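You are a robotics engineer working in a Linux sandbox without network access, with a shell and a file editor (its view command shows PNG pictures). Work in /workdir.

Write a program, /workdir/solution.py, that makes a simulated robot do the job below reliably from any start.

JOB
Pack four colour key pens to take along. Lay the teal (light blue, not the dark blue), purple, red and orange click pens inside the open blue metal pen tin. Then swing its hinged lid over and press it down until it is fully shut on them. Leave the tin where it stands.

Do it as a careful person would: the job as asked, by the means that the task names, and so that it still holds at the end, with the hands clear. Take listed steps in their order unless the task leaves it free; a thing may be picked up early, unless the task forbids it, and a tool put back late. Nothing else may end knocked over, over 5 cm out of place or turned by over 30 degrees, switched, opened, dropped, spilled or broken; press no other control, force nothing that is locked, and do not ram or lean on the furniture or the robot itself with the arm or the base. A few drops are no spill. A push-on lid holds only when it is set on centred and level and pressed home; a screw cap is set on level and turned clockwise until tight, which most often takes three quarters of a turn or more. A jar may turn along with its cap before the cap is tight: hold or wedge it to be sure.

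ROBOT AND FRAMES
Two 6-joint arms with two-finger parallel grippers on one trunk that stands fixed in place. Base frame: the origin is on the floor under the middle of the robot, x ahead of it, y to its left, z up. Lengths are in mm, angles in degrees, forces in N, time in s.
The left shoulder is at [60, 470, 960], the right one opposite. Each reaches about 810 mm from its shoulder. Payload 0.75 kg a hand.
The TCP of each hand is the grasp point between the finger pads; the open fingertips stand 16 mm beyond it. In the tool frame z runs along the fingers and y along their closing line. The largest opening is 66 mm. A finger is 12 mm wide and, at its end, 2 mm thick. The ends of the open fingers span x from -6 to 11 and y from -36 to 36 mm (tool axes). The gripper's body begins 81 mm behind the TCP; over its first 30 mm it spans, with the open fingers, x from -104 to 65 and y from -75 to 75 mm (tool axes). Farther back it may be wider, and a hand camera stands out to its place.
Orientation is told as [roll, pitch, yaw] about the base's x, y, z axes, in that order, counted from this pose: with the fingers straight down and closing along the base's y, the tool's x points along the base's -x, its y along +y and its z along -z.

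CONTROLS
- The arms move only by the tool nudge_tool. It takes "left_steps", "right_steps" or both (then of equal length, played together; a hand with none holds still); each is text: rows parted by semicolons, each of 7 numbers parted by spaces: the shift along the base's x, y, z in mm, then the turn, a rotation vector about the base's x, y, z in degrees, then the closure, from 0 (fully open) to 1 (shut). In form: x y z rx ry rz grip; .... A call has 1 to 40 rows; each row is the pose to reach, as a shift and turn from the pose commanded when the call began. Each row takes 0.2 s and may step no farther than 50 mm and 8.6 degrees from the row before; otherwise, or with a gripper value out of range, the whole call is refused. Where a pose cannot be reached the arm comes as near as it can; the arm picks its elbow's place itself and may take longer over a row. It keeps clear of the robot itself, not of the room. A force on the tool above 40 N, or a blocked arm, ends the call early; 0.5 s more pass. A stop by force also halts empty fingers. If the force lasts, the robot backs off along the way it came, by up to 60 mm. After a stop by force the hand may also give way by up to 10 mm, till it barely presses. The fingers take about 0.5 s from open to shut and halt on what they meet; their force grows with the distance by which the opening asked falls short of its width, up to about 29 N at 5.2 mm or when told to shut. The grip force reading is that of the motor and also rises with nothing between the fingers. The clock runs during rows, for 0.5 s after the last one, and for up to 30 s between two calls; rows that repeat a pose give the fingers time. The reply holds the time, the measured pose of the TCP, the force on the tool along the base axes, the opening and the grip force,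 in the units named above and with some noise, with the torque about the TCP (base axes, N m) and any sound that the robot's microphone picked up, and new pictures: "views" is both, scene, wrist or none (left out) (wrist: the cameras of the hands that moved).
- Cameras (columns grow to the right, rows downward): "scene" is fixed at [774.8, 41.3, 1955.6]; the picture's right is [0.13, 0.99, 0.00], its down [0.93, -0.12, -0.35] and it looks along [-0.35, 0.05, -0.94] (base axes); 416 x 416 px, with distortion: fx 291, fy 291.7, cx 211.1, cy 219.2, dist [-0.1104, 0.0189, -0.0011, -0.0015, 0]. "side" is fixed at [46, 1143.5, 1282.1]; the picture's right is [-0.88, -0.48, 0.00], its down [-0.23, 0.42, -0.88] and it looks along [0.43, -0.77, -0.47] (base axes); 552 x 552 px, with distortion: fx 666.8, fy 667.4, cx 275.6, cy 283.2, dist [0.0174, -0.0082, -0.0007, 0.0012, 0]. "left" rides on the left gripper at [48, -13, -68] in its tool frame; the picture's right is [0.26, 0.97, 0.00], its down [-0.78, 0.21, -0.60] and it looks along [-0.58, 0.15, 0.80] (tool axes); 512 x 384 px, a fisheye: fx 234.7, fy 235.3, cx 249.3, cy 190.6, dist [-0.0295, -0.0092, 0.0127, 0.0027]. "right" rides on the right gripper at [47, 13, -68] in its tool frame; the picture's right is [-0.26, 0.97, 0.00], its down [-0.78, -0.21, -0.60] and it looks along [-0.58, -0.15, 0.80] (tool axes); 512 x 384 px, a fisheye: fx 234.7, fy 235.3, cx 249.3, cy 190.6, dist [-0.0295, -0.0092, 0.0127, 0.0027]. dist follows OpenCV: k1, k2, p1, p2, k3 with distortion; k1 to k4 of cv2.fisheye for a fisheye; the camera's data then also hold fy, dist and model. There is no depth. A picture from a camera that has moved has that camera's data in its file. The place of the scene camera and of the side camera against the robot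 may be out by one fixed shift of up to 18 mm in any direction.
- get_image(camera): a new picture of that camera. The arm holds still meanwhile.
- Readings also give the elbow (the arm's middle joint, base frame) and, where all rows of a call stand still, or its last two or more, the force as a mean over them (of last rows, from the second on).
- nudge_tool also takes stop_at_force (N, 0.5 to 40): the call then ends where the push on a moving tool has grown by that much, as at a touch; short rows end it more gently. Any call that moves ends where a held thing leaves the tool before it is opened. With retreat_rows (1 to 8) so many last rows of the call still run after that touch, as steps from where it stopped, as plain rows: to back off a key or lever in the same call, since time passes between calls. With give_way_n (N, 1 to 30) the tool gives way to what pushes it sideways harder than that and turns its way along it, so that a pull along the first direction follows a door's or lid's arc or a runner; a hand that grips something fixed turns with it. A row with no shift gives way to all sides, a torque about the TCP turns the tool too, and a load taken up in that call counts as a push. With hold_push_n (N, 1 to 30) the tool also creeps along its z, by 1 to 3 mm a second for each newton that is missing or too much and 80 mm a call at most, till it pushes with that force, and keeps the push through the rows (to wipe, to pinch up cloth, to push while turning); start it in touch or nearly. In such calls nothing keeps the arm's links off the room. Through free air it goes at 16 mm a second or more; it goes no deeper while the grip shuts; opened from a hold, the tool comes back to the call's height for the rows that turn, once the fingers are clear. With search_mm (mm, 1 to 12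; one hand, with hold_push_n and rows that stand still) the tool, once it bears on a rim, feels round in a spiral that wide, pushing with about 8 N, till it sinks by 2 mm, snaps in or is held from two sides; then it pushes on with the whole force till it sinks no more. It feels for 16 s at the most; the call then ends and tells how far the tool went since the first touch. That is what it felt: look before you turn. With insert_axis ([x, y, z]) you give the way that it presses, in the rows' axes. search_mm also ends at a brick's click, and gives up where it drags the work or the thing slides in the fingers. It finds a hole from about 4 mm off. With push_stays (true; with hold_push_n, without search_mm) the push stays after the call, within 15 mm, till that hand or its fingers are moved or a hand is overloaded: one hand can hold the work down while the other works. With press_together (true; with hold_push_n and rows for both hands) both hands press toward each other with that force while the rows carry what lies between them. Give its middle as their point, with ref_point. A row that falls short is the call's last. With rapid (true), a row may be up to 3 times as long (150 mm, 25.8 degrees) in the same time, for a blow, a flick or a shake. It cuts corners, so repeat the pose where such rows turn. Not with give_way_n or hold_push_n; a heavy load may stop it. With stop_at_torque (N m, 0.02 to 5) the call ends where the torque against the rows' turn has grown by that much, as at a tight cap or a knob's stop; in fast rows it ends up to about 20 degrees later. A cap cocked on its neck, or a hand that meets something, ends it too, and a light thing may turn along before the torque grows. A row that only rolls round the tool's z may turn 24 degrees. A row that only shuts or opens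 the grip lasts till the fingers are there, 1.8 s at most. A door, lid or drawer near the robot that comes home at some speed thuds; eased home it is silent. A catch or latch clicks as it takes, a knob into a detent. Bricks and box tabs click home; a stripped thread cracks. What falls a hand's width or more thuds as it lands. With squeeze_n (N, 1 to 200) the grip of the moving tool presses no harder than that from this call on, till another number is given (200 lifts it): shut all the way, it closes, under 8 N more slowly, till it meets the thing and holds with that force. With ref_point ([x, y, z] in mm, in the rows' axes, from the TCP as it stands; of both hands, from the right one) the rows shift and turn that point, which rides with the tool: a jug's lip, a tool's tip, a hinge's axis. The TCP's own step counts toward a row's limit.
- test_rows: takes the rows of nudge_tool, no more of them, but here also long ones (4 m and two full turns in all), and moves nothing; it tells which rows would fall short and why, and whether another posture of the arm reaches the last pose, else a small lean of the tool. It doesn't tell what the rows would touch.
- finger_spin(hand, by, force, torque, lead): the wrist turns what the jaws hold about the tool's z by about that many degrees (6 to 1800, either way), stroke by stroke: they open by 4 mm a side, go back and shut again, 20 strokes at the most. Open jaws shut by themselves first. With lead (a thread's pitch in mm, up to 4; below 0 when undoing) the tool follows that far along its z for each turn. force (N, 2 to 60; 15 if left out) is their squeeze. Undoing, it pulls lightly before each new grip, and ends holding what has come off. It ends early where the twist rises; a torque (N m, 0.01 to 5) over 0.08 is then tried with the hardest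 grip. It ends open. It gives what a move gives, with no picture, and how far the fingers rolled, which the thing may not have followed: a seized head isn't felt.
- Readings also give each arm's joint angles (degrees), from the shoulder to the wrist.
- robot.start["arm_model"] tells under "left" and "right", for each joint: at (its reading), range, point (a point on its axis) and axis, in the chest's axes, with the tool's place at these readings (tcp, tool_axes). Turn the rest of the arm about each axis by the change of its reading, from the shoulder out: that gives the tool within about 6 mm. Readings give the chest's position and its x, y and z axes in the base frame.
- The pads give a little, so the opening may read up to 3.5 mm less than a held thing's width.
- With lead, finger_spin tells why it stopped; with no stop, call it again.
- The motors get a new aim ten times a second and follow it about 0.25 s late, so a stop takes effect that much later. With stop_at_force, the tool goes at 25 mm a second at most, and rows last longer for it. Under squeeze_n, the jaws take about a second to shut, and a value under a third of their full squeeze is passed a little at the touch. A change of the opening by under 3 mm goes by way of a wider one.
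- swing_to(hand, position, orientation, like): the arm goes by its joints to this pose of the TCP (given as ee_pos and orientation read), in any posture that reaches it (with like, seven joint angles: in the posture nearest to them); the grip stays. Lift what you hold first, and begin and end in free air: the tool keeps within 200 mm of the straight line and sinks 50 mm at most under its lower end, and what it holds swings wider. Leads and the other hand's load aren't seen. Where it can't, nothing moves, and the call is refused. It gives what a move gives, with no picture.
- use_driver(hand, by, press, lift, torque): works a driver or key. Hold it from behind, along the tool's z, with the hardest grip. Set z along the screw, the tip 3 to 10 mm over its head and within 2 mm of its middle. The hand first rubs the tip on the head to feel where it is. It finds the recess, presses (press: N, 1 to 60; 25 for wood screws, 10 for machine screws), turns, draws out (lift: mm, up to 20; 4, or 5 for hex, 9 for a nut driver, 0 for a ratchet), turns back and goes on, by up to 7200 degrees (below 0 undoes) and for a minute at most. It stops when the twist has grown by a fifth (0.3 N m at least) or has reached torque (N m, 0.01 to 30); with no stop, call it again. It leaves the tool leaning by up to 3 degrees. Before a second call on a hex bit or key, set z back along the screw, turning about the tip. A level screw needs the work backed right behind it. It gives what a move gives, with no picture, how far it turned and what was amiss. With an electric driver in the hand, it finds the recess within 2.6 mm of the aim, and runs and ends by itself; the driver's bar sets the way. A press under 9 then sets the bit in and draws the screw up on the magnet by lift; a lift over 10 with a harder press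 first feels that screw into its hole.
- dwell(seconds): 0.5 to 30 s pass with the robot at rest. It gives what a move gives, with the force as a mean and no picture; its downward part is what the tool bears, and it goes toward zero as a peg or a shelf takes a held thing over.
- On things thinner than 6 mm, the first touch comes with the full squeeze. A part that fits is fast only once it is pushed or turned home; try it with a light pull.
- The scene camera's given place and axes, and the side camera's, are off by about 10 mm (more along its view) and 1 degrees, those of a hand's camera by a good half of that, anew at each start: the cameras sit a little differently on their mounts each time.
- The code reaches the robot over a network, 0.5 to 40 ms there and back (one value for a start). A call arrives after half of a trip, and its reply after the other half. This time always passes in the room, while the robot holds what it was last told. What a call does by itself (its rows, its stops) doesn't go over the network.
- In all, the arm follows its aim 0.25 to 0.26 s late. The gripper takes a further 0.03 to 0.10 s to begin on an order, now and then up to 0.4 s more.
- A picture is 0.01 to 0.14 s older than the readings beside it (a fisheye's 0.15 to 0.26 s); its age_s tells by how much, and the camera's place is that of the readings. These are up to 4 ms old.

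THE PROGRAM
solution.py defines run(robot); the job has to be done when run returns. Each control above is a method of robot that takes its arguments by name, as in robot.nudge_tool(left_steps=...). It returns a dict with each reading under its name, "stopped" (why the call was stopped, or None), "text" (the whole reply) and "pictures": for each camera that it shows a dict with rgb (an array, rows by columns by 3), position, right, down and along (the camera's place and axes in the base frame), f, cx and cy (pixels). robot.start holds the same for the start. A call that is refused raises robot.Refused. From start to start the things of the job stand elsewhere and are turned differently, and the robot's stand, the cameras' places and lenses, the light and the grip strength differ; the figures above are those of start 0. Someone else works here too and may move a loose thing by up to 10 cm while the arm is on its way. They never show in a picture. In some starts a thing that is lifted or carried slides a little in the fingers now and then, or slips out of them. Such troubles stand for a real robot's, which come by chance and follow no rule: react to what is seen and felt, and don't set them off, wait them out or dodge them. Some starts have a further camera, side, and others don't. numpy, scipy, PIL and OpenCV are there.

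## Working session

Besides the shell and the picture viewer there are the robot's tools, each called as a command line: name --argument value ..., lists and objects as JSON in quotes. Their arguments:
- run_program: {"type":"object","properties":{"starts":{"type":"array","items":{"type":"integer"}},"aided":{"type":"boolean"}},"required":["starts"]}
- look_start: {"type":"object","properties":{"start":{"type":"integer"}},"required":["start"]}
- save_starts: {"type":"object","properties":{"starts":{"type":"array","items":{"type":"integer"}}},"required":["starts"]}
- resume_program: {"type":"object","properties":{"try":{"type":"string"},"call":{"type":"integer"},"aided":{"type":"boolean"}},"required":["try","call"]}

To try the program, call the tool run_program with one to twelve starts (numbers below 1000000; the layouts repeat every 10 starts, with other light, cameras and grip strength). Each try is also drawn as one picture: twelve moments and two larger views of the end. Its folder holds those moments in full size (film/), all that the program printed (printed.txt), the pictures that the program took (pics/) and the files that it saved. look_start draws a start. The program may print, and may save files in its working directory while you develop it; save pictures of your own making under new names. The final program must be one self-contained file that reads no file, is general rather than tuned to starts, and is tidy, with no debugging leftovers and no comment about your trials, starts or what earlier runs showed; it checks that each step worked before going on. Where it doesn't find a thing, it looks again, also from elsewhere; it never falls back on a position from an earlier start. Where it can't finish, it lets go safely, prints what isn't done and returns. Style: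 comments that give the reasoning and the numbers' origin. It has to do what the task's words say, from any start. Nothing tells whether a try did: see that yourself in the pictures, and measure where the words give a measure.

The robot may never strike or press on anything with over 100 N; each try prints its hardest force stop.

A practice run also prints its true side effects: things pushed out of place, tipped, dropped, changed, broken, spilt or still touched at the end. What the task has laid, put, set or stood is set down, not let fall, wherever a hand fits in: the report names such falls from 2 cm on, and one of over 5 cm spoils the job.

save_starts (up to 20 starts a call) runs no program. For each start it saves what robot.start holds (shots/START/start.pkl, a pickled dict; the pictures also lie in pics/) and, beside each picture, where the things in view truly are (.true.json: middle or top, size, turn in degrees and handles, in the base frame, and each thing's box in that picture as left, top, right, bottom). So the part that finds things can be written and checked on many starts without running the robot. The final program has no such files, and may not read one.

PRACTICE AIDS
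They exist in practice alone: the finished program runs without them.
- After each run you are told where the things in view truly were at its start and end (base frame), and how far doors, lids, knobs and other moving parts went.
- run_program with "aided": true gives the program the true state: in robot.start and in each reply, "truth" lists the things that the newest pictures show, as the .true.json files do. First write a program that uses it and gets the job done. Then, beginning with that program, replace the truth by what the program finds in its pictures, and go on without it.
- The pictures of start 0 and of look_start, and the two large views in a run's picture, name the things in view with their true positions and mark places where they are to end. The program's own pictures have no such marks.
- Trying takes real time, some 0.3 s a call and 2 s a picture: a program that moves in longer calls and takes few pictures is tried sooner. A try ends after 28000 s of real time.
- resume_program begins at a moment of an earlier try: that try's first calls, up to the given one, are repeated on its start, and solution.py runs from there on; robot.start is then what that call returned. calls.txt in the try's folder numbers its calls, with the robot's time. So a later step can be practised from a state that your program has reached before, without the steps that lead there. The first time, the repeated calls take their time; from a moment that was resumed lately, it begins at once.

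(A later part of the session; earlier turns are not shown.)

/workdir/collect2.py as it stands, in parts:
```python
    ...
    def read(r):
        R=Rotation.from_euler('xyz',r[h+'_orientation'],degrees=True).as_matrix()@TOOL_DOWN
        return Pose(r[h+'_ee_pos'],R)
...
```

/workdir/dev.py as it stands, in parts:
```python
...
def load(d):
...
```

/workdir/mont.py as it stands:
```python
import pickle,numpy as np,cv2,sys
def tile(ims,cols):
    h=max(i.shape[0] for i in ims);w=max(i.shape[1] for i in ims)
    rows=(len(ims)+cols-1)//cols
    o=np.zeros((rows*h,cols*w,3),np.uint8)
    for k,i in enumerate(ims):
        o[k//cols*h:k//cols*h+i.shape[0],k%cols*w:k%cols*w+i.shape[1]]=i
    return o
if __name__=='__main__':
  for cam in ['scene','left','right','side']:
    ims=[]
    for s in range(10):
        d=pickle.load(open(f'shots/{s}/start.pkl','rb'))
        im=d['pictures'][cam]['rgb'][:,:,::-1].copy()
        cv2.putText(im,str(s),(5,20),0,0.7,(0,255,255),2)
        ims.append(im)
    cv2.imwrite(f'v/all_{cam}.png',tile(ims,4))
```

```bash
cd /workdir && cat src/60_job.py devtail.py dev.py
```

```text
# ---------------------------------------------------------------- the job

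# Poses for the first round of pictures: distance from the shoulder's axis, bearing from the tin
# (away from the robot's middle), height over the desk, outward tilt and spin. They cover what the
# arm can reach and turn every joint, so that the calibration can tell the joints' offsets apart.
SURVEY = [(430, 0, 225, -10, 0), (430, 25, 225, -15, 0), (370, 45, 215, -15, 0), (470, 30, 175, 0, 70),
          (600, 15, 175, 20, 140), (600, 0, 165, 20, 60), (470, 15, 175, 0, -70), (520, -10, 185, -5, -20)]
LID_UPRIGHT = 92.0                          # the hinge holds the lid anywhere above about 75 degrees


class Job:
    def __init__(self, robot):
        self.robot, self.arm, self.side, self.tin = robot, None, 0, None
        self.pens = {}                      # colour: where that pen was last seen on the desk
        self.packed = {}                    # colour: the pen's two ends in the tin's axes

    # ------------------------------------------------------------ looking

    def see(self):
        view = self.arm.look()
        hide_fingers(view, self.arm.calibration.mount())
        return view

    def look_at(self, point, yaw, height=TRAVEL):
        """A picture with the point 12 degrees ahead of the tool's axis, where the fingers hide nothing."""
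        arm = self.arm
        if abs(wrap(yaw - yaw_of(point - arm.chain.shoulder))) > 140:
            yaw += 180
        pose = Pose([point[0], point[1], height], tool_axes(yaw, 6))
        for _ in range(3):
            pose = arm.within_reach(pose)
            eye, ray = (pose @ arm.calibration.mount()).p, pose.R @ turn([0, -12, 0])[:, 2]
            pose = pose.shifted((point - eye - ray * (point[2] - eye[2]) / ray[2]) * [1, 1, 0])
        if not arm.holding:
            arm.closure = 0.0
        arm.move(arm.within_reach(pose), rest=3)
        return self.see()

    def facing(self, yaw, point):
        """Of a line's two headings, the one that points away from the shoulder."""
        return yaw + 180 * (abs(wrap(yaw - yaw_of(point - self.arm.chain.shoulder))) > 90)

    def survey(self):
        """Choose the arm on the tin's side, calibrate it over the desk, and find the tin and the pens."""
        patches = blue_patches(View(self.robot.start["pictures"]["scene"]))
        around = patches[0]
        side = self.side = np.sign(around[1])
        arm = self.arm = Arm(self.robot, "left" if side > 0 else "right")
        views = []
        for distance, bearing, height, tilt, spin in SURVEY:
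            yaw = yaw_of(around - arm.chain.shoulder) + side * bearing
            place = arm.chain.shoulder * [1, 1, 0] + distance * heading(yaw) + (DESK + height) * UP
            arm.move(Pose(place, turn(yaw * UP) @ turn([0, -tilt, 0]) @ tool_axes(side * spin)), rest=3)
            views.append(arm.look())
        agreeing = arm.calibration.fit(views, finger_corners(views, arm.calibration.given_mount))
        for view in views:
            hide_fingers(view, arm.calibration.mount())
        self.tin = find_tin(views, around)
        dbg("calibration", agreeing, "tin", self.tin.numbers, self.tin.agreement)
        for colour in COLOURS:
            seen = [pen for pen in (self.spot(view, colour) for view in views) if pen]
            if seen:
                self.pens[colour] = max(seen, key=lambda pen: pen.quality - 0.1 * pen.pixel)

    def spot(self, view, colour, least=0.55):
        """The pen of this colour on the desk, if the picture shows it."""
        for pen in find_pens(view, colour, DESK + PEN_RADIUS):
            if pen.quality > least and not self.tin.holds(pen.middle):
                return pen
        return None

    def sight_tin(self, view):
        """Bring the tin's place and its lid's angle up to date; False if the picture does not show it."""
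        tin = refine_tin([view], self.tin, free_lid=True)
        if tin.agreement < 0.85:
            others = [find_tin([view], patch, (LID_OPEN, LID_UPRIGHT)) for patch in blue_patches(view)[:2]]
            tin = max([tin] + others, key=lambda tin: tin.agreement)
        dbg("  tin", tin.numbers - self.tin.numbers, "%.2f" % tin.agreement)
        if tin.agreement > 0.7:
            self.tin = refine_tin([view], tin.with_lid(LID_OPEN)) if tin.lid > LID_OPEN - 4 else tin
        return tin.agreement > 0.7

    def look_at_tin(self, yaw, hold=None):
        """A picture from right over the tin, which may have been moved."""
        for attempt in range(5):
            before = self.tin
            view = self.look_at(before.frame.outward([0, 0, 15]), yaw, TRAVEL + (20 if attempt < 2 else 110))
            if hold:
                view.usable = view.usable * (1 - view.covered(self.arm.pose.outward(hold.outline())))
            if not self.sight_tin(view):
                yaw += 70
            elif np.linalg.norm(self.tin.frame.p - before.frame.p) < 20 and abs(wrap(self.tin.yaw - before.yaw)) < 15:
                return view
            else:
                yaw = self.facing(self.tin.yaw, self.tin.frame.p)
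        raise Trouble("the tin was not seen")

    def inspect(self):
        """Note which pens lie in the tin, and where."""
        view = self.look_at_tin(self.facing(self.tin.yaw, self.tin.frame.p))
        self.packed = {}
        for colour in COLOURS:
            for pen in find_pens(view, colour, DESK + FLOOR + PEN_RADIUS, view.covered(self.tin.mouth()))[:1]:
                ends = self.tin.frame.inward(pen.points()[[0, -1]])
                dbg("   ", colour, ends[:, :2].ravel(), "q %.2f" % pen.quality)
                if pen.quality > 0.55 and np.all(abs(ends[:, :2]) < INSIDE_HALF + 3):
                    self.packed[colour] = ends

    def locate(self, colour):
        """A picture from over the pen, and the pen in it. If it is not where it was, look all over the desk."""
        foot = self.arm.chain.shoulder * [1, 1, 0] + DESK * UP
        places = [(foot + distance * heading(self.side * bearing), self.side * bearing + spin)
                  for distance, spin in ((360, 0), (600, 70)) for bearing in (-15, 15, 45, 70)]
        places.append((self.tin.frame.outward([0, 90, 0]), self.tin.yaw - 90))
        last = self.pens.pop(colour, None)
        if last:
            places.sort(key=lambda place: np.linalg.norm(place[0] - last.middle))
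            places.insert(0, (last.middle, last.yaw + 90))
        while last or places:
            if last:
                view = self.look_at(last.middle, self.facing(last.yaw, last.middle))
                pen = self.spot(view, colour)
                if pen and np.linalg.norm(pen.middle - last.middle) < 30:
                    self.pens[colour] = pen
                    return pen, view
                last = pen
            else:
                last = self.spot(self.look_at(*places.pop(0), TRAVEL + 80), colour)
                dbg("  searched", last and last.middle)
        raise Trouble("the pen was not found")

    # ------------------------------------------------------------ pens

    def pick(self, colour):
        arm = self.arm
        pen, view = self.locate(colour)
        grasp, cost = plan_grasp(arm, pen, self.tin, view)
        if cost > 9 and self.tin.lid > LID_UPRIGHT + 10:
            if plan_grasp(arm, pen, self.tin.with_lid(LID_UPRIGHT), view)[1] < cost - 3:
                self.swing_lid(LID_UPRIGHT)
                arm.rise()
                self.look_at_tin(self.facing(self.tin.yaw, self.tin.frame.p))
                pen, view = self.locate(colour)
                grasp, cost = plan_grasp(arm, pen, self.tin, view)
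        if grasp is None:
            raise Trouble("no grasp reaches the pen")
        dbg(colour, pen.middle, "q %.2f" % pen.quality, list(vars(grasp).values()), "cost %.1f" % cost)
        at, near, over = grasp.way(arm, pen, self.tin)
        arm.closure = 1 - APPROACH_OPENING / FULL_OPENING
        arm.move(over)
        arm.lower(near, (over.p - near.p) / (over.p[2] - near.p[2]), (35, 0))
        seen = self.spot(self.see(), colour, 0.4)
        if seen:
            dbg("  near", seen.middle - pen.middle, "%.1f q %.2f" % (wrap(seen.yaw - pen.yaw), seen.quality))
        if not seen or np.linalg.norm(seen.middle - pen.middle) > 12 or abs(wrap(seen.yaw - pen.yaw)) > 8:
            arm.move(over, step=20)
            self.pens[colour] = seen or pen
            raise Trouble("the pen was no longer where it had been seen")
        at, near, over = grasp.way(arm, seen, self.tin)
        arm.lower(at, grasp.direction(seen), (10,))
        arm.move(at.shifted(-3 * grasp.direction(seen)), step=4, rest=2)
        arm.grip(0)
        dbg("  shut", arm.opening, at.R.T @ arm.miss(at)[:3])
        arm.holding = 4 < arm.opening < 16
        if not arm.holding:
            arm.grip(APPROACH_OPENING)
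        arm.move(near, step=8)
        dbg("  lifted", arm.opening, arm.miss(near))
        arm.move(over, step=20)
        if not arm.holding:
            raise Trouble("the fingers did not close on one pen")
        return Hold(at.inward(seen.middle), grasp.lean)

    def lay(self, hold):
        arm = self.arm
        self.look_at_tin(self.facing(self.tin.yaw, self.tin.frame.p), hold)
        for _ in range(2):
            if self.tin.lid < LID_OPEN:
                self.open_lid(hold)
                self.look_at_tin(self.facing(self.tin.yaw, self.tin.frame.p), hold)
        tin = self.tin
        flip, lanes = plan_lanes(arm, hold, tin)
        others = [ends[:, 1].mean() for ends in self.packed.values()]
        lane = max(lanes, key=lambda y: min([abs(y - other) for other in others] + [16]) + 0.01 * y)
        pose = hold.pose(tin, flip, lane, lanes[lane])
        arm.move(arm.within_reach(pose.shifted((TRAVEL - pose.p[2]) * UP)))
        arm.lower(pose, UP, (70, 42, 28, 14))
        arm.move(pose.shifted(-1.5 * UP), step=4, rest=2)
        dbg("  others", np.round(others), "lane", lane, lanes[lane], (min(lanes), max(lanes)), "down", tin.frame.R.T @ arm.miss(pose)[:3], "spread", widest_opening(pose, tin))
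        if 0 < len(others) < 3 and widest_opening(pose, tin) > RELEASE_OPENING + 4:
            arm.grip(widest_opening(pose, tin))
        arm.grip(RELEASE_OPENING + 2)
        arm.move(pose.shifted(35 * UP), step=5)
        dbg("  out", tin.frame.R.T @ arm.miss(pose.shifted(35 * UP))[:3])
        arm.rise()

    # ------------------------------------------------------------ the lid

    def lid_pose(self, angle, gap=0.0):
        """The fingertips' narrow sides so far off the lid's outer face, 62 mm from the hinge."""
        tin = self.tin
        yaw = self.facing(tin.yaw - 90, tin.frame.p)
        backward = heading(yaw) @ tin.frame.R[:, 1]
        R = tool_axes(yaw, backward * np.interp(angle, [60, 110], [0, 15]))
        point = tin.frame.outward(HINGE + turn([-angle, 0, 0]) @ [0, -62, LID_HIGH[2] + gap + 5.5 * np.sin(np.radians(angle))])
        return self.arm.within_reach(Pose(point - R @ PAD, R))

    def swing_lid(self, to):
        """Push the lid over from behind. The fingers stand apart, so that the tin does not turn."""
        arm, start = self.arm, self.lid_pose(self.tin.lid, 24)
        arm.closure = 1 - 36 / FULL_OPENING
        arm.move(arm.within_reach(start.shifted((TRAVEL - start.p[2]) * UP)))
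        arm.lower(start, UP, (25, 0))
        for angle in np.linspace(self.tin.lid, to, int((self.tin.lid - to) / 18) + 2):
            arm.move(self.lid_pose(angle), step=5)
            dbg("  lid %.0f" % angle, self.tin.frame.R.T @ arm.miss(self.lid_pose(angle))[:3])
        if to > 75:
            arm.move(self.lid_pose(to, 15), step=5)
            self.tin = self.tin.with_lid(to)

    def open_lid(self, hold):
        """Push the lid back to its stop with the side of a finger, 75 mm over the desk."""
        arm, tin = self.arm, self.tin
        flip = 180 * (self.facing(tin.yaw, tin.frame.p) != tin.yaw)
        start, end = (hold.pose(tin, flip, y, 21).shifted(66 * UP) for y in (8, 57))
        arm.move(arm.within_reach(start.shifted((TRAVEL - start.p[2]) * UP)))
        arm.lower(start, UP, (25, 0))
        arm.move(arm.within_reach(end), step=4)
        dbg("  opened", tin.frame.R.T @ arm.miss(end)[:3])
        arm.move(start, step=10)
        arm.rise()

    def shut_lid(self):
        arm = self.arm
        self.swing_lid(25)
        arm.clicked = False
        shut = self.lid_pose(0)
        arm.lower(shut, UP, (14,))
        inward = -heading(yaw_of(shut.p - arm.chain.shoulder))
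        for depth in (4, 8, 14, 20, 26):
            arm.move(shut.shifted(depth * (0.4 * inward - UP)), step=3, rest=2)
            dbg("  press", depth, self.tin.frame.R.T @ arm.miss(shut)[:3], arm.clicked)
            if depth >= 8 and arm.miss(shut)[2] > -2.5:
                break
        arm.move(shut.shifted(30 * UP), step=8)
        arm.rise()

    def recover(self):
        arm = self.arm
        if arm.holding:
            return
        if arm.opening < RELEASE_OPENING:
            arm.grip(RELEASE_OPENING)
        arm.rise()


def run(robot):
    job = Job(robot)
    job.survey()
    for _ in range(9):
        missing = [colour for colour in COLOURS if colour not in job.packed]
        if not missing:
            break
        try:
            job.lay(job.pick(missing[0]))
        except Trouble as trouble:
            print(f"{missing[0]} pen: {trouble}")
            job.recover()
        job.inspect()
    job.shut_lid()


# ==== development wrapper ====
import pickle as _pk, time as _tm, traceback as _tb
class _Log:
    def __init__(s, robot):
        s._r = robot; s.start = robot.start; s.Refused = robot.Refused; s.log = [("start", {}, robot.start)]
    def __getattr__(s, n):
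        f = getattr(s._r, n)
        def g(**k):
            r = f(**k); s.log.append((n, k, r))
            if r.get("stopped"): print("   [stop]", len(s.log) - 1, r["stopped"])
            for line in r.get("text", "").split("\n"):
                if "sound" in line or "heard" in line: print("   [sound]", len(s.log) - 1, line)
            return r
        return g
_run = run
def run(robot):
    L = _Log(robot); t = _tm.time()
    globals()["_L"] = L
    try: _run(L)
    finally:
        _pk.dump(L.log, open("log.pkl", "wb"))
        print("real %.0f s cpu %.0f s calls %d" % (_tm.time() - t, _tm.process_time(), len(L.log)))
_Job = Job
class Job(_Job):
    def __init__(s, robot):
        _Job.__init__(s, robot); globals()["_J"] = s
_run2 = run
def run(robot):
    try: _run2(robot)
    finally:
        if "_J" in globals() and _J.arm: _pk.dump(_J.arm.calibration.x, open("cal.pkl", "wb"))
np.set_printoptions(precision=1, suppress=True, linewidth=200)
def dbg(*a): print("[%d]" % (len(_L.log) - 1), *a)
import glob,pickle,sys,time,os
exec(''.join(open(f).read() for f in sorted(glob.glob('/workdir/src/*.py'))))
from mont import tile
np.set_printoptions(precision=1,suppress=True,linewidth=200)
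def readpose(r,h):
    R=Rotation.from_euler('xyz',r[h+'_orientation'],degrees=True).as_matrix()@TOOL_DOWN
    return Pose(r[h+'_ee_pos'],R)@Pose(TIP,np.eye(3))
def load(d):
    log=pickle.load(open(d+'/log.pkl','rb'));s=log[0][2]
    h='left' if any('left_steps' in l[1] for l in log) else 'right'
    ch=Chain(s,h);gm=readpose(s,h).inverse()@camera_pose(s['pictures'][h])
    views=[];last=s
    for k,(n,a,r) in enumerate(log[1:],1):
        if h+'_ee_pos' in r: last=r
        if h in r.get('pictures',{}):
            p=r['pictures'][h]
            q=ch.solve(camera_pose(p)@gm.inverse(),np.array(last[h+'_joint angles'])[ch.used])
            v=View(p,q,last[h+'_gripper_width']);v.k=k;v.truth=r.get('truth');views.append(v)
    return log,h,ch,gm,views
def u8(a,g=1.0): return (255*np.clip(a/255.,0,1)**g).astype(np.uint8)[...,::-1].copy()
def load4(s):
    log,h,ch,gm,views=load(f'runs/004_start{s}')
    cal=Calibration(ch,gm);cal.x=pickle.load(open('cal004.pkl','rb'))[s]
    for v in views: v.pose=cal.camera(v.q)
    return log,h,cal,views
def gauge(s): return Pose(*pickle.load(open('gauge004.pkl','rb'))[s])
def pics(d,sel,g=.7,cols=3,scale=1):
    log=pickle.load(open(d+'/log.pkl','rb'))
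    P=[(k,l[2]['pictures']) for k,l in enumerate(log) if k and l[2].get('pictures')]
    ims=[]
    for i in sel:
        k,p=P[i];im=u8(np.array(list(p.values())[0]['rgb'],float),g)
        if scale!=1: im=cv2.resize(im,None,fx=scale,fy=scale,interpolation=cv2.INTER_AREA)
        cv2.putText(im,'%d (call %d)'%(i,k),(5,20),0,0.6,(0,255,255),2);ims.append(im)
    cv2.imwrite('/workdir/v/a.png',tile(ims,cols));return len(P)
def loadrun(d):
    log,h,ch,gm,views=load(d)
    cal=Calibration(ch,gm)
    if os.path.exists(d+'/cal.pkl'): cal.x=pickle.load(open(d+'/cal.pkl','rb'))
    else:
        cal.fit(views[:8],finger_corners(views[:8],gm));pickle.dump(cal.x,open(d+'/cal.pkl','wb'))
    for v in views: v.pose=cal.camera(v.q);hide_fingers(v,cal.mount())
    return log,h,cal,views
def draw_tin(v,tin,im,S=1):
    def line(P,c):
        P=np.concatenate([np.linspace(a,b,12) for a,b in zip(P,P[1:])])
        cv2.polylines(im,[np.round(((v.pixels(P)+.5)*S-.5)*16).astype(np.int32)],False,c,1,cv2.LINE_AA,4)
    body,lid=tin.solids();n=len(body)//2
    line(np.r_[body[n:],body[n:n+1]],(0,255,255))
    for a,b in [(0,1),(2,3),(4,5),(6,7),(0,2),(1,3),(4,6),(5,7),(0,4),(1,5),(2,6),(3,7)]: line(lid[[a,b]],(0,255,0))
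    return line
dbg=print
```

```bash
cd /workdir && sh build.sh && python -c "import ast;ast.parse(open('solution.py').read())" && cat build.sh && cat mont.py summ.py
```

```text
cd /workdir; cat src/*.py devtail.py > solution.py; python3 -c "import solution"
import pickle,numpy as np,cv2,sys
def tile(ims,cols):
    h=max(i.shape[0] for i in ims);w=max(i.shape[1] for i in ims)
    rows=(len(ims)+cols-1)//cols
    o=np.zeros((rows*h,cols*w,3),np.uint8)
    for k,i in enumerate(ims):
        o[k//cols*h:k//cols*h+i.shape[0],k%cols*w:k%cols*w+i.shape[1]]=i
    return o
if __name__=='__main__':
  for cam in ['scene','left','right','side']:
    ims=[]
    for s in range(10):
        d=pickle.load(open(f'shots/{s}/start.pkl','rb'))
        im=d['pictures'][cam]['rgb'][:,:,::-1].copy()
        cv2.putText(im,str(s),(5,20),0,0.7,(0,255,255),2)
        ims.append(im)
    cv2.imwrite(f'v/all_{cam}.png',tile(ims,4))
import json,pickle,glob,numpy as np
for s in range(20):
    d=pickle.load(open(f'shots/{s}/start.pkl','rb'))
    t=json.load(open(f'shots/{s}/pics/000_scene.true.json'))['things']
    print('==',s,'L',d['left_ee_pos'],d['left_orientation'],'R',d['right_ee_pos'],d['right_orientation'],'chest',d['chest position'],list(d['pictures']))
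    for c in d['pictures']:
        p=d['pictures'][c]
        print('    cam',c,p['rgb'].shape,p['position'],p['along'],p['f'],p['dist'])
    if s<10:
      for x in t:
        if 'clip' in x['name']: continue
        print('   ',{k:v for k,v in x.items() if k not in('box','moves','tilt')})
```

run_program --starts '[5,0]' --aided true

```text
start 5: the program ran to its end; ended at 343 s after 196 calls; force stops 0; side effects: none; picture: runs/008_start5/film.png
truly, at the start (base frame, mm): teal click pen middle [483.0, 588.0, 765.0], turned 38.0 degrees; pen tin top [526.0, 457.0, 764.0], turned -131.0 degrees; purple click pen middle [719.0, 480.0, 765.0], turned -155.0 degrees; orange click pen middle [618.0, 368.0, 765.0], turned 153.0 degrees; red click pen middle [491.0, 735.0, 765.0], turned -142.0 degrees; pen tin lid middle [569.0, 420.0, 821.0], turned to 115.0 degrees (shut 0.0, open 115.0); teal pen clip middle [448.0, 561.0, 772.0], turned to -0.0 degrees (shut 0.0, open 9.0); pen tin middle [526.0, 457.0, 772.0], turned -131.0 degrees
truly, at the end (base frame, mm): teal click pen middle [572.0, 429.0, 769.0], turned 51.0 degrees; pen tin top [549.0, 443.0, 764.0], turned -127.0 degrees; purple click pen middle [549.0, 433.0, 769.0], turned -129.0 degrees; orange click pen middle [540.0, 453.0, 769.0], turned 52.0 degrees; red click pen middle [528.0, 459.0, 769.0], turned -129.0 degrees; pen tin lid middle [548.0, 444.0, 786.0], turned to -0.0 degrees (shut 0.0, open 115.0); pen tin middle [549.0, 443.0, 772.0], turned -127.0 degrees; red pen clip middle [551.0, 499.0, 770.0], turned to -0.0 degrees (shut 0.0, open 9.0); orange pen clip middle [507.0, 422.0, 766.0], turned to -0.0 degrees (shut 0.0, open 9.0); purple pen clip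 middle [572.0, 472.0, 766.0], turned to -0.0 degrees (shut 0.0, open 9.0); orange pen button middle [501.0, 403.0, 769.0], slid to -0.0 (shut 0.0, open 8.0); teal pen clip middle [549.0, 390.0, 766.0], turned to -0.0 degrees (shut 0.0, open 9.0); teal pen button middle [532.0, 379.0, 769.0], slid to -0.0 (shut 0.0, open 8.0); lime green click pen middle [663.0, 616.0, 765.0], turned -34.0 degrees; blue pen clip middle [631.0, 650.0, 769.0], turned to -0.0 degrees (shut 0.0, open 9.0); blue click pen middle [670.0, 628.0, 765.0], turned -37.0 degrees
truly, parts that move: pen tin lid turns from 0 (shut) to 115 (open) degrees: 115 at the start, -0 to 115 on the way, -0 at the end; teal pen clip turns from 0 (shut) to 9 (open) degrees: -0 at the start, -0 to -0 on the way, -0 at the end; orange pen clip turns from 0 (shut) to 9 (open) degrees: -0 at the start, -0 to -0 on the way, -0 at the end; orange pen button slides from 0 (shut) to 8 (open) mm: -0 at the start, -0 to -0 on the way, -0 at the end; blue pen clip turns from 0 (shut) to 9 (open) degrees: -0 at the start, -0 to -0 on the way, -0 at the end; purple pen clip turns from 0 (shut) to 9 (open) degrees: -0 at the start, -0 to -0 on the way, -0 at the end; red pen clip turns from 0 (shut) to 9 (open) degrees: -0 at the start, -0 to -0 on the way, -0 at the end; green pen clip turns from 0 (shut) to 9 (open) degrees: -0 at the start, -0 to -0 on the way, -0 at the end
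9]   lid 115 [-0.5 -3.9  0.1]
[60]   lid 104 [-0.7 -3.1 -1.7]
[61]   lid 92 [-0.7 -2.2 -3.4]
[66]   tin [0.2 0.2 0.4 0. ] 0.97
[69] purple [712.9 501.5 765. ] q 0.99 [3, 180, -21, -8, 0.0] cost 2.1
[74]   near [-0.5  0.2  0. ] -1.4 q 1.00
[77]   shut 8.8 [ 3.1 -1.  -0.2]
[78]   lifted 8.8 [-3.3  0.3 -0.2 -0.1  0.5 -0. ]
[82]   tin [-0.6 -1.  -0.2  0. ] 0.97
[86]   opened [-2.4  6.1  5.6]
[91]   tin [ 8.  -9.4 -0.4 12. ] 0.98
[95]   opened [-2.   5.   5.8]
[100]   tin [0.2 0.  0.1 0. ] 0.98
[106]   others [20.] lane 3 18 (0, 15) down [ 2.5 -0.9 -1.7] spread 18.0
[108]   out [ 2.7 -0.4 -4.2]
[112]   tin [-3.4  6.6  1.4 11.8] 0.98
[112]     teal [ 72.7  23.5 -72.   32. ] q 0.97
[112]     purple [-67.5  16.4  77.5  12. ] q 0.88
[115] red [474.5 751.5 765. ] q 0.98 [3, 180, 0, 0, 0.0] cost 0.0
[120]   near [0.3 0.5 0. ] -0.1 q 0.99
[123]   shut 8.7 [-2.1  1.7 -0.9]
[124]   lifted 8.7 [ 1.5  2.9  2.3  0.5 -0.4 -0.1]
[128]   tin [-0.2 -1.4 -0.4  0. ] 0.98
[134]   others [28. 14.] lane -2 9 (-13, 18) down [ 0.9 -0.4 -0.6] spread 28.0
[137]   out [ 0.5  2.7 -0.5]
[141]   tin [ 5.8 -2.   1.   1.2] 0.94
[141]     teal [ 73.7  24.4 -71.1  31.3] q 0.97
[141]     purple [-67.6  19.9  77.2  11.7] q 0.99
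[141]     red [-73.8   6.   69.9 -13.5] q 0.99
[144] orange [613.4 381.6 765. ] q 0.72 [-7, 0, 0, 0, 0.6] cost 2.3
orange pen: the fingers met something on the way down
[152]   tin [ 0.4  0.  -0.4  0.4] 0.94
[152]     teal [ 72.8  24.  -72.   31.6] q 0.98
[152]     purple [-67.9  19.8  76.8  11.5] q 0.99
[152]     red [-74.    5.9  69.6 -13.8] q 0.99
[155] orange [613.4 381.7 765. ] q 0.71 [-7, 0, 0, 0, 0.6] cost 3.0
[161]   near [-5.   1.8 -0. ] 2.7 q 0.59
[164]   shut 8.5 [-0.7 -5.8  0. ]
[165]   lifted 8.6 [ 3.9  0.3  6.  -0.1 -0.8 -0.3]
[169]   tin [ 0.6  0.  -0.4  0. ] 0.94
[175]   others [28. 16. -4.] lane 6 12 (-13, 18) down [ 1.  -1.7 -6.2] spread 36.0
[177]   out [-1.3  1.8 -0.6]
[181]   tin [ 9.  -8.2  1.4  1.7] 0.89
[181]     teal [ 73.   25.2 -71.9  30.1] q 0.92
[181]     purple [-68.7   7.8  76.2   3.3] q 0.99
[181]     red [-76.5 -20.7  68.1 -31.5] q 0.99
[181]     orange [ 72.4 -15.5 -72.5 -12.2] q 0.99
[185]   lid 115 [-1.1 -2.1 -0.6]
[186]   lid 100 [-1.6 -0.6  2.4]
[187]   lid 85 [-0.9 -1.4 -2. ]
[188]   lid 70 [-0.2 -0.5 -4.7]
[189]   lid 55 [-0.7 -1.6 -3.5]
[190]   lid 40 [-0.4 -1.3 -4.5]
[191]   lid 25 [-1.6 -0.8  0.1]
   [sound] 193 heard: click
[193]   press 4 [-0.3  0.3 -0.9] True
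[194]   press 8 [ 0.1 -0.  -0.7] True
real 618 s cpu 29 s calls 197

start 0: the program ran to its end; ended at 258 s after 153 calls; force stops 0; side effects: none; picture: runs/008_start0/film.png
truly, at the start (base frame, mm): teal click pen middle [316.0, 693.0, 765.0], turned -134.0 degrees; pen tin top [559.0, 503.0, 764.0], turned 58.0 degrees; purple click pen middle [713.0, 506.0, 765.0], turned -112.0 degrees; orange click pen middle [632.0, 328.0, 765.0], turned -32.0 degrees; red click pen middle [422.0, 556.0, 765.0], turned 166.0 degrees; pen tin lid middle [511.0, 533.0, 821.0], turned to 115.0 degrees (shut 0.0, open 115.0); red pen clip middle [465.0, 546.0, 772.0], turned to -0.0 degrees (shut 0.0, open 9.0); orange pen clip middle [595.0, 352.0, 772.0], turned to -0.0 degrees (shut 0.0, open 9.0); pen tin middle [559.0, 503.0, 772.0], turned 58.0 degrees
truly, at the end (base frame, mm): teal click pen middle [546.0, 517.0, 769.0], turned -122.0 degrees; pen tin top [571.0, 501.0, 764.0], turned 58.0 degrees; purple click pen middle [588.0, 483.0, 769.0], turned -123.0 degrees; orange click pen middle [570.0, 504.0, 769.0], turned 56.0 degrees; red click pen middle [557.0, 507.0, 769.0], turned -127.0 degrees; pen tin lid middle [572.0, 501.0, 786.0], turned to -0.0 degrees (shut 0.0, open 115.0); pen tin middle [571.0, 501.0, 772.0], turned 58.0 degrees; purple pen clip middle [619.0, 516.0, 768.0], turned to -0.0 degrees (shut 0.0, open 9.0); orange pen clip middle [538.0, 471.0, 769.0], turned to -0.0 degrees (shut 0.0, open 9.0); purple pen button middle [623.0, 537.0, 769.0], slid to -0.0 (shut 0.0, open 8.0); orange pen button middle [534.0, 451.0, 769.0], slid to -0.0 (shut 0.0, open 8.0); red pen clip middle [578.0, 547.0, 767.0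], turned to -0.0 degrees (shut 0.0, open 9.0); teal pen clip middle [576.0, 552.0, 766.0], turned to -0.0 degrees (shut 0.0, open 9.0); teal pen button middle [580.0, 572.0, 769.0], slid to -0.0 (shut 0.0, open 8.0); lime green click pen middle [663.0, 616.0, 765.0], turned -34.0 degrees; blue click pen middle [670.0, 628.0, 765.0], turned -37.0 degrees
truly, parts that move: pen tin lid turns from 0 (shut) to 115 (open) degrees: 115 at the start, -0 to 115 on the way, -0 at the end; red pen clip turns from 0 (shut) to 9 (open) degrees: -0 at the start, -0 to -0 on the way, -0 at the end; orange pen clip turns from 0 (shut) to 9 (open) degrees: -0 at the start, -0 to -0 on the way, -0 at the end; lime green pen button slides from 0 (shut) to 8 (open) mm: -0 at the start, -0 to -0 on the way, -0 at the end; blue pen clip turns from 0 (shut) to 9 (open) degrees: -0 at the start, -0 to -0 on the way, -0 at the end; lime green pen clip turns from 0 (shut) to 9 (open) degrees: -0 at the start, -0 to -0 on the way, -0 at the end; blue pen button slides from 0 (shut) to 8 (open) mm: 3.5 at the start, 3.5 to 3.5 on the way, 3.5 at the end; purple pen clip turns from 0 (shut) to 9 (open) degrees: -0 at the start, -0 to -0 on the way, -0 at the end
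[24] calibration 1963 tin [554.  503.3  58.2 115. ] 0.98653144
[27] teal [314.2 696.8 765. ] q 0.67 [3, 180, 0, 0, 0.0] cost 0.0
[32]   near [ 0.7 -0.1  0. ] -2.4 q 0.93
[35]   shut 8.9 [-0.9  3.7 -1.2]
[36]   lifted 8.9 [-0.4  1.3 -0.2  0.2  0.3  0.6]
[40]   tin [ 0.9  0.1 -0.2  0.8] 0.98
[46]   others [] lane 18 24 (-13, 18) down [-1.2  0.8 -2.6] spread 24.0
[48]   out [ 0.5 -1.5  2.1]
[52]   tin [ 0.9 -1.2 -0.2  0.5] 0.98
[52]     teal [ 75.1  12.9 -69.8   8.8] q 0.93
[55] purple [710.4 509.5 765. ] q 0.99 [23, 180, -14, -16, 0.0] cost 2.3
[60]   near [0.3 2.8 0. ] -0.1 q 0.99
[63]   shut 8.7 [ 2.1  0.7 -0.9]
[64]   lifted 8.7 [-4.  -0.2 -3.  -0.   0.6  0. ]
[68]   tin [ 0.  -0.4  0.2  0.9] 0.97
[74]   others [11.] lane -6 9 (-11, 17) down [-1.3  1.3 -0.1] spread 20.0
[77]   out [-0.2 -2.7  1.2]
[81]   tin [-0.6  0.8 -0.7  0.9] 0.98
[81]     teal [ 75.2  12.2 -69.8  12.7] q 0.95
[81]     purple [ 69.3 -15.6 -75.6 -10.4] q 0.99
[84] red [421.4 555.4 765. ] q 0.98 [3, 180, -7, 0, 0.3] cost 0.4
[89]   near [ 1.4 -0.4  0. ] -0.6 q 0.98
[92]   shut 8.8 [-0.6  0.2 -0.6]
[93]   lifted 8.8 [-0.5 -0.3 -3.2 -0.1  0.  -0.1]
[97]   tin [0.6 0.  0.2 0.9] 0.98
[103]   others [ 12. -13.] lane 0 12 (-12, 17) down [-0.4 -0.5 -1.1] spread 26.0
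[106]   out [-0.6 -2.6  2.9]
[110]   tin [ 4.7 -3.1  0.   0.5] 0.96
[110]     teal [ 76.1  29.3 -68.9  27.6] q 0.97
[110]     purple [ 69.5 -19.6 -75.3 -13.4] q 0.98
[110]     red [ 72.7  10.8 -72.1   3.5] q 0.99
[113] orange [627.4 328.7 765. ] q 0.94 [3, 0, -7, 0, 0.0] cost 0.1
[118]   near [ 0.6 -0.6 -0. ] 0.1 q 0.59
[121]   shut 9.0 [-0.5  0.7 -0.8]
[122]   lifted 9.0 [ 4.3 -0.3  5.7 -0.2 -0.7  0.1]
[126]   tin [ 0.4 -0.9 -0.2  0.9] 0.92
[132]   others [ 28. -17.   7.] lane -5 9 (-12, 17) down [-1.7  0.1 -1.8] spread 20.0
[134]   out [ 0.4 -1.7  2.4]
[138]   tin [ 1.8  0.4 -0.3  0.4] 0.92
[138]     teal [ 77.5  31.5 -67.5  28.8] q 0.96
[138]     purple [ 70.3 -26.4 -74.6 -22.2] q 0.99
[138]     red [ 73.3   9.2 -71.3  20. ] q 0.99
[138]     orange [-72.7  -1.7  72.3  -0.8] q 0.99
[142]   lid 115 [ 3.8 -3.8  3.6]
[143]   lid 100 [ 2.4 -2.6  3.2]
[144]   lid 85 [ 2.5 -3.4  3.7]
[145]   lid 70 [ 3.2 -3.3  3.6]
[146]   lid 55 [ 3.3 -3.7  3.8]
[147]   lid 40 [ 3.  -4.6  4.1]
[148]   lid 25 [ 2.9 -5.6  4. ]
   [sound] 150 heard: click
[150]   press 4 [ 0.2  0.7 -0.8] True
[151]   press 8 [-0.3  1.9 -0.7] True
real 472 s cpu 26 s calls 154
```

View /workdir/runs/008_start5/film.png

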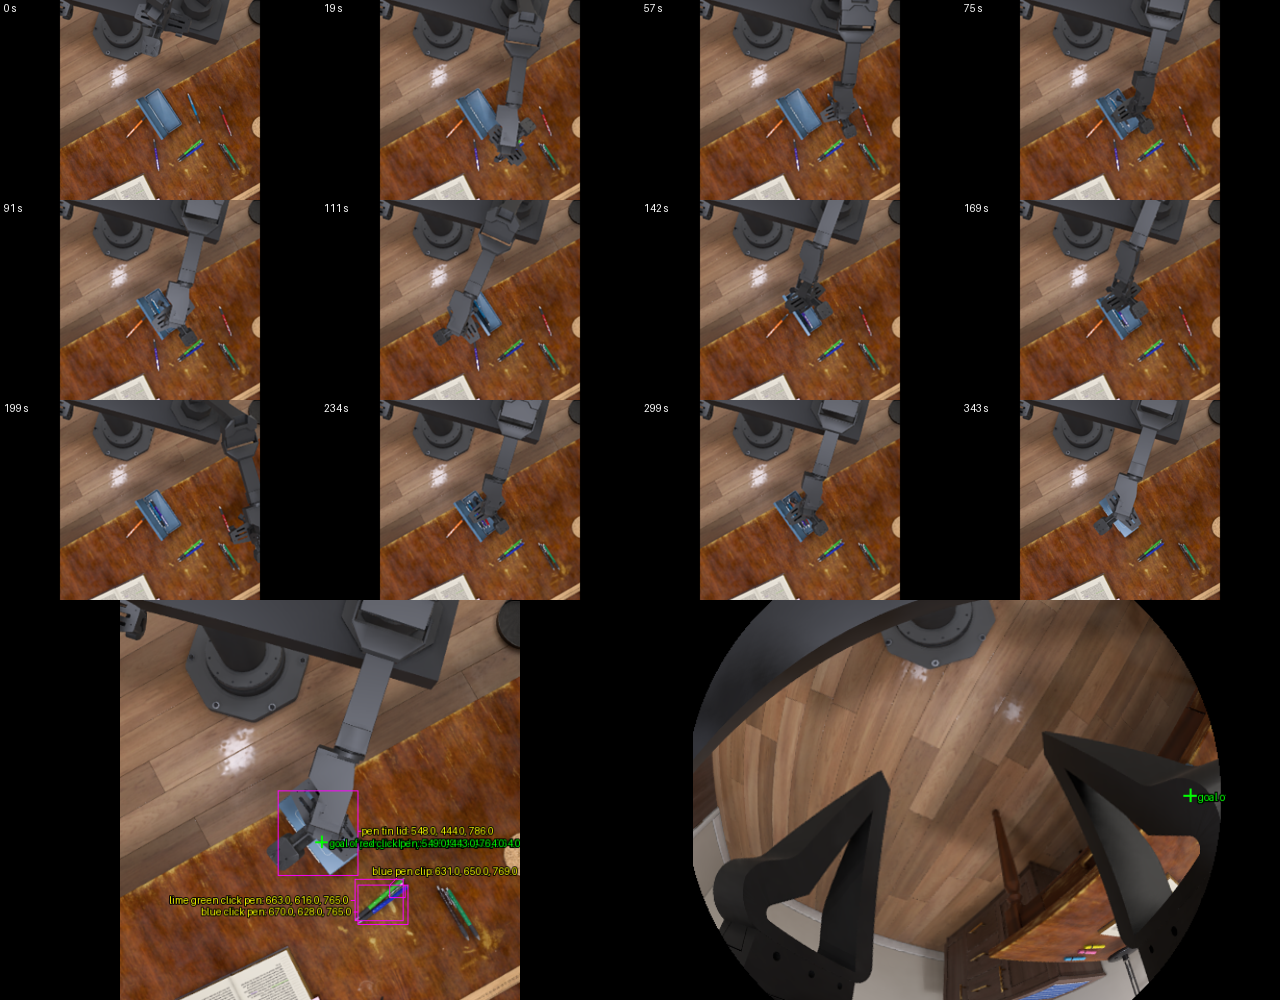

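```bash
cd /workdir && head -40 runs/008_start5/printed.txt; ls runs/008_start5 runs/008_start5/film
```

```text
[24] calibration 1746 tin [515.4 471.  230.6 115. ] 0.9850495
[27] teal [465.6 600.1 765. ] q 0.72 [3, 0, 0, 0, 0.0] cost 0.0
[32]   near [0.4 0.4 0. ] 0.3 q 0.98
[35]   shut 8.8 [-1.  -0.6 -1.1]
[36]   lifted 8.8 [ 1.2  0.2 -1.   0.2  0.2  0.1]
[40]   tin [-0.5 -0.5 -0.2  0. ] 0.98
[46]   others [] lane 18 24 (-13, 18) down [ 0.1  0.6 -1.9] spread 24.0
[48]   out [ 0.2  1.7 -0.6]
[52]   tin [-1.   2.2  0.4  0.9] 0.98
[52]     teal [ 72.7  20.7 -72.2  18.8] q 0.99
[59]   lid 115 [-0.5 -3.9  0.1]
[60]   lid 104 [-0.7 -3.1 -1.7]
[61]   lid 92 [-0.7 -2.2 -3.4]
[66]   tin [0.2 0.2 0.4 0. ] 0.97
[69] purple [712.9 501.5 765. ] q 0.99 [3, 180, -21, -8, 0.0] cost 2.1
[74]   near [-0.5  0.2  0. ] -1.4 q 1.00
[77]   shut 8.8 [ 3.1 -1.  -0.2]
[78]   lifted 8.8 [-3.3  0.3 -0.2 -0.1  0.5 -0. ]
[82]   tin [-0.6 -1.  -0.2  0. ] 0.97
[86]   opened [-2.4  6.1  5.6]
[91]   tin [ 8.  -9.4 -0.4 12. ] 0.98
[95]   opened [-2.   5.   5.8]
[100]   tin [0.2 0.  0.1 0. ] 0.98
[106]   others [20.] lane 3 18 (0, 15) down [ 2.5 -0.9 -1.7] spread 18.0
[108]   out [ 2.7 -0.4 -4.2]
[112]   tin [-3.4  6.6  1.4 11.8] 0.98
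[112]     teal [ 72.7  23.5 -72.   32. ] q 0.97
[112]     purple [-67.5  16.4  77.5  12. ] q 0.88
[115] red [474.5 751.5 765. ] q 0.98 [3, 180, 0, 0, 0.0] cost 0.0
[120]   near [0.3 0.5 0. ] -0.1 q 0.99
[123]   shut 8.7 [-2.1  1.7 -0.9]
[124]   lifted 8.7 [ 1.5  2.9  2.3  0.5 -0.4 -0.1]
[128]   tin [-0.2 -1.4 -0.4  0. ] 0.98
[134]   others [28. 14.] lane -2 9 (-13, 18) down [ 0.9 -0.4 -0.6] spread 28.0
[137]   out [ 0.5  2.7 -0.5]
[141]   tin [ 5.8 -2.   1.   1.2] 0.94
[141]     teal [ 73.7  24.4 -71.1  31.3] q 0.97
[141]     purple [-67.6  19.9  77.2  11.7] q 0.99
[141]     red [-73.8   6.   69.9 -13.5] q 0.99
[144] orange [613.4 381.6 765. ] q 0.72 [-7, 0, 0, 0, 0.6] cost 2.3
runs/008_start5:
cal.pkl
calls.txt
film
film.png
log.pkl
pics
printed.txt
solution.py

runs/008_start5/film:
00_0s.png
01_19s.png
02_57s.png
03_75s.png
04_91s.png
05_111s.png
06_142s.png
07_169s.png
08_199s.png
09_234s.png
10_299s.png
11_343s.png
```

```bash
cd /workdir && cat > tr.py <<'EOF'
import sys,pickle,numpy as np
from dev import *
def trace(d,pens=True):
    log,h,ch,gm,views=load(d)
    last={}
    for k,(n,a,r) in enumerate(log):
        t=r.get('truth')
        if not t: continue
        things=t if isinstance(t,list) else t.get('things',t)
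        out=[]
        for x in things:
            nm=x['name']
            if nm=='pen tin': v=np.r_[x['centre'][:2],x['yaw']]
            elif nm=='pen tin lid': v=np.array([x['now']])
            elif nm.endswith('click pen') and pens: v=np.r_[x['centre'],x['yaw'],x.get('tilt',0)]
            else: continue
            if nm in last and np.abs(v-last[nm]).max()>0.8: out.append((nm.replace(' click pen',''),v if nm.endswith('click pen') or 'lid' in nm else v-last[nm]))
            last[nm]=v
        if out: print(k,n,'%.0f'%r.get('time',0),'op',r.get(h+'_gripper_width'),*['%s %s;'%o for o in out])
if __name__=='__main__': trace(sys.argv[1],len(sys.argv)>2)
EOF
python tr.py runs/008_start5; echo; python tr.py runs/008_start0; python - <<'EOF'
import pickle
log=pickle.load(open('/workdir/runs/008_start5/log.pkl','rb'))
print(type(log[40][2]['truth']), log[40][2]['truth'] if not isinstance(log[40][2]['truth'],list) else log[40][2]['truth'][:3])
EOF
```

```text
<class 'list'> [{'name': 'teal click pen', 'centre': [521.0, 478.0, 919.0], 'size': [134.0, 10.0, 10.0], 'yaw': 49.0, 'tilt': 7, 'foot_top_z': [907.0, 932.0]}, {'name': 'pen tin', 'top': [526.0, 457.0, 764.0], 'size': [180.0, 65.0], 'yaw': -131.0}, {'name': 'purple click pen', 'centre': [719.0, 480.0, 765.0], 'size': [134.0, 10.0, 10.0], 'yaw': -155.0, 'tilt': 0, 'foot_top_z': [760.0, 770.0]}]Traceback (most recent call last):
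  File "/workdir/tr.py", line 20, in <module>
    if __name__=='__main__': trace(sys.argv[1],len(sys.argv)>2)
                             ~~~~~^^^^^^^^^^^^^^^^^^^^^^^^^^^^^
  File "/workdir/tr.py", line 13, in trace
    if nm=='pen tin': v=np.r_[x['centre'][:2],x['yaw']]
                              ~^^^^^^^^^^
KeyError: 'centre'
Traceback (most recent call last):
  File "/workdir/tr.py", line 20, in <module>
    if __name__=='__main__': trace(sys.argv[1],len(sys.argv)>2)
                             ~~~~~^^^^^^^^^^^^^^^^^^^^^^^^^^^^^
  File "/workdir/tr.py", line 13, in trace
    if nm=='pen tin': v=np.r_[x['centre'][:2],x['yaw']]
                              ~^^^^^^^^^^
KeyError: 'centre'
```

```bash
cd /workdir && sed -i "s/if nm=='pen tin': v=np.r_\[x\['centre'\]\[:2\],x\['yaw'\]\]/if nm=='pen tin': v=np.r_[x.get('centre',x.get('top'))[:2],x['yaw']]/" tr.py && python tr.py runs/008_start5; echo; python tr.py runs/008_start0
```

```text
47 nudge_tool 84 op 15.6 pen tin [0. 1. 0.];
59 nudge_tool 105 op 35.7 pen tin lid [112.1];
60 nudge_tool 107 op 35.7 pen tin lid [102.2];
61 nudge_tool 108 op 35.7 pen tin lid [91.7];
86 nudge_tool 149 op 8.8 pen tin lid [115.];
95 nudge_tool 166 op 8.7 pen tin [ 1. -1.  0.]; pen tin [ 1. -1.  0.];
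96 nudge_tool 168 op 8.7 pen tin [-2.  2.  0.];
106 nudge_tool 185 op 8.7 pen tin [ 2. -1.  1.];
107 nudge_tool 186 op 13.9 pen tin [ 2. -1.  0.];
108 nudge_tool 189 op 15.4 pen tin [ 1. -1.  0.];
135 nudge_tool 230 op 25.2 pen tin [ 3. -1.  1.];
136 nudge_tool 232 op 15.9 pen tin [ 3. -3.  0.];
175 nudge_tool 306 op 8.6 pen tin [ 2. -1.  1.];
176 nudge_tool 307 op 15.4 pen tin [ 9. -7.  1.];
185 nudge_tool 324 op 36.0 pen tin lid [108.9];
186 nudge_tool 326 op 35.8 pen tin lid [97.3];
187 nudge_tool 327 op 35.8 pen tin lid [84.2];
188 nudge_tool 329 op 35.8 pen tin lid [70.];
189 nudge_tool 330 op 35.8 pen tin lid [5.7];
193 nudge_tool 338 op 36.2 pen tin [ 1. -1.  0.]; pen tin lid [-0.];
195 nudge_tool 341 op 36.1 pen tin [0. 1. 0.];

47 nudge_tool 86 op 15.3 pen tin [1. 0. 0.];
76 nudge_tool 131 op 15.5 pen tin [-1.  1.  0.];
103 nudge_tool 175 op 8.4 pen tin [ 1. -1.  0.];
104 nudge_tool 176 op 24.6 pen tin [ 7. -2.  0.];
105 nudge_tool 177 op 15.3 pen tin [-2.  1.  0.];
132 nudge_tool 222 op 8.9 pen tin [1. 0. 0.];
142 nudge_tool 240 op 35.9 pen tin lid [111.3];
143 nudge_tool 242 op 35.9 pen tin lid [98.4];
144 nudge_tool 243 op 35.9 pen tin lid [85.7];
145 nudge_tool 245 op 35.9 pen tin lid [71.3];
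146 nudge_tool 246 op 35.9 pen tin lid [5.7];
150 nudge_tool 253 op 36.0 pen tin [4. 0. 0.]; pen tin lid [-0.];
151 nudge_tool 254 op 35.9 pen tin [ 1. -1.  0.];
```

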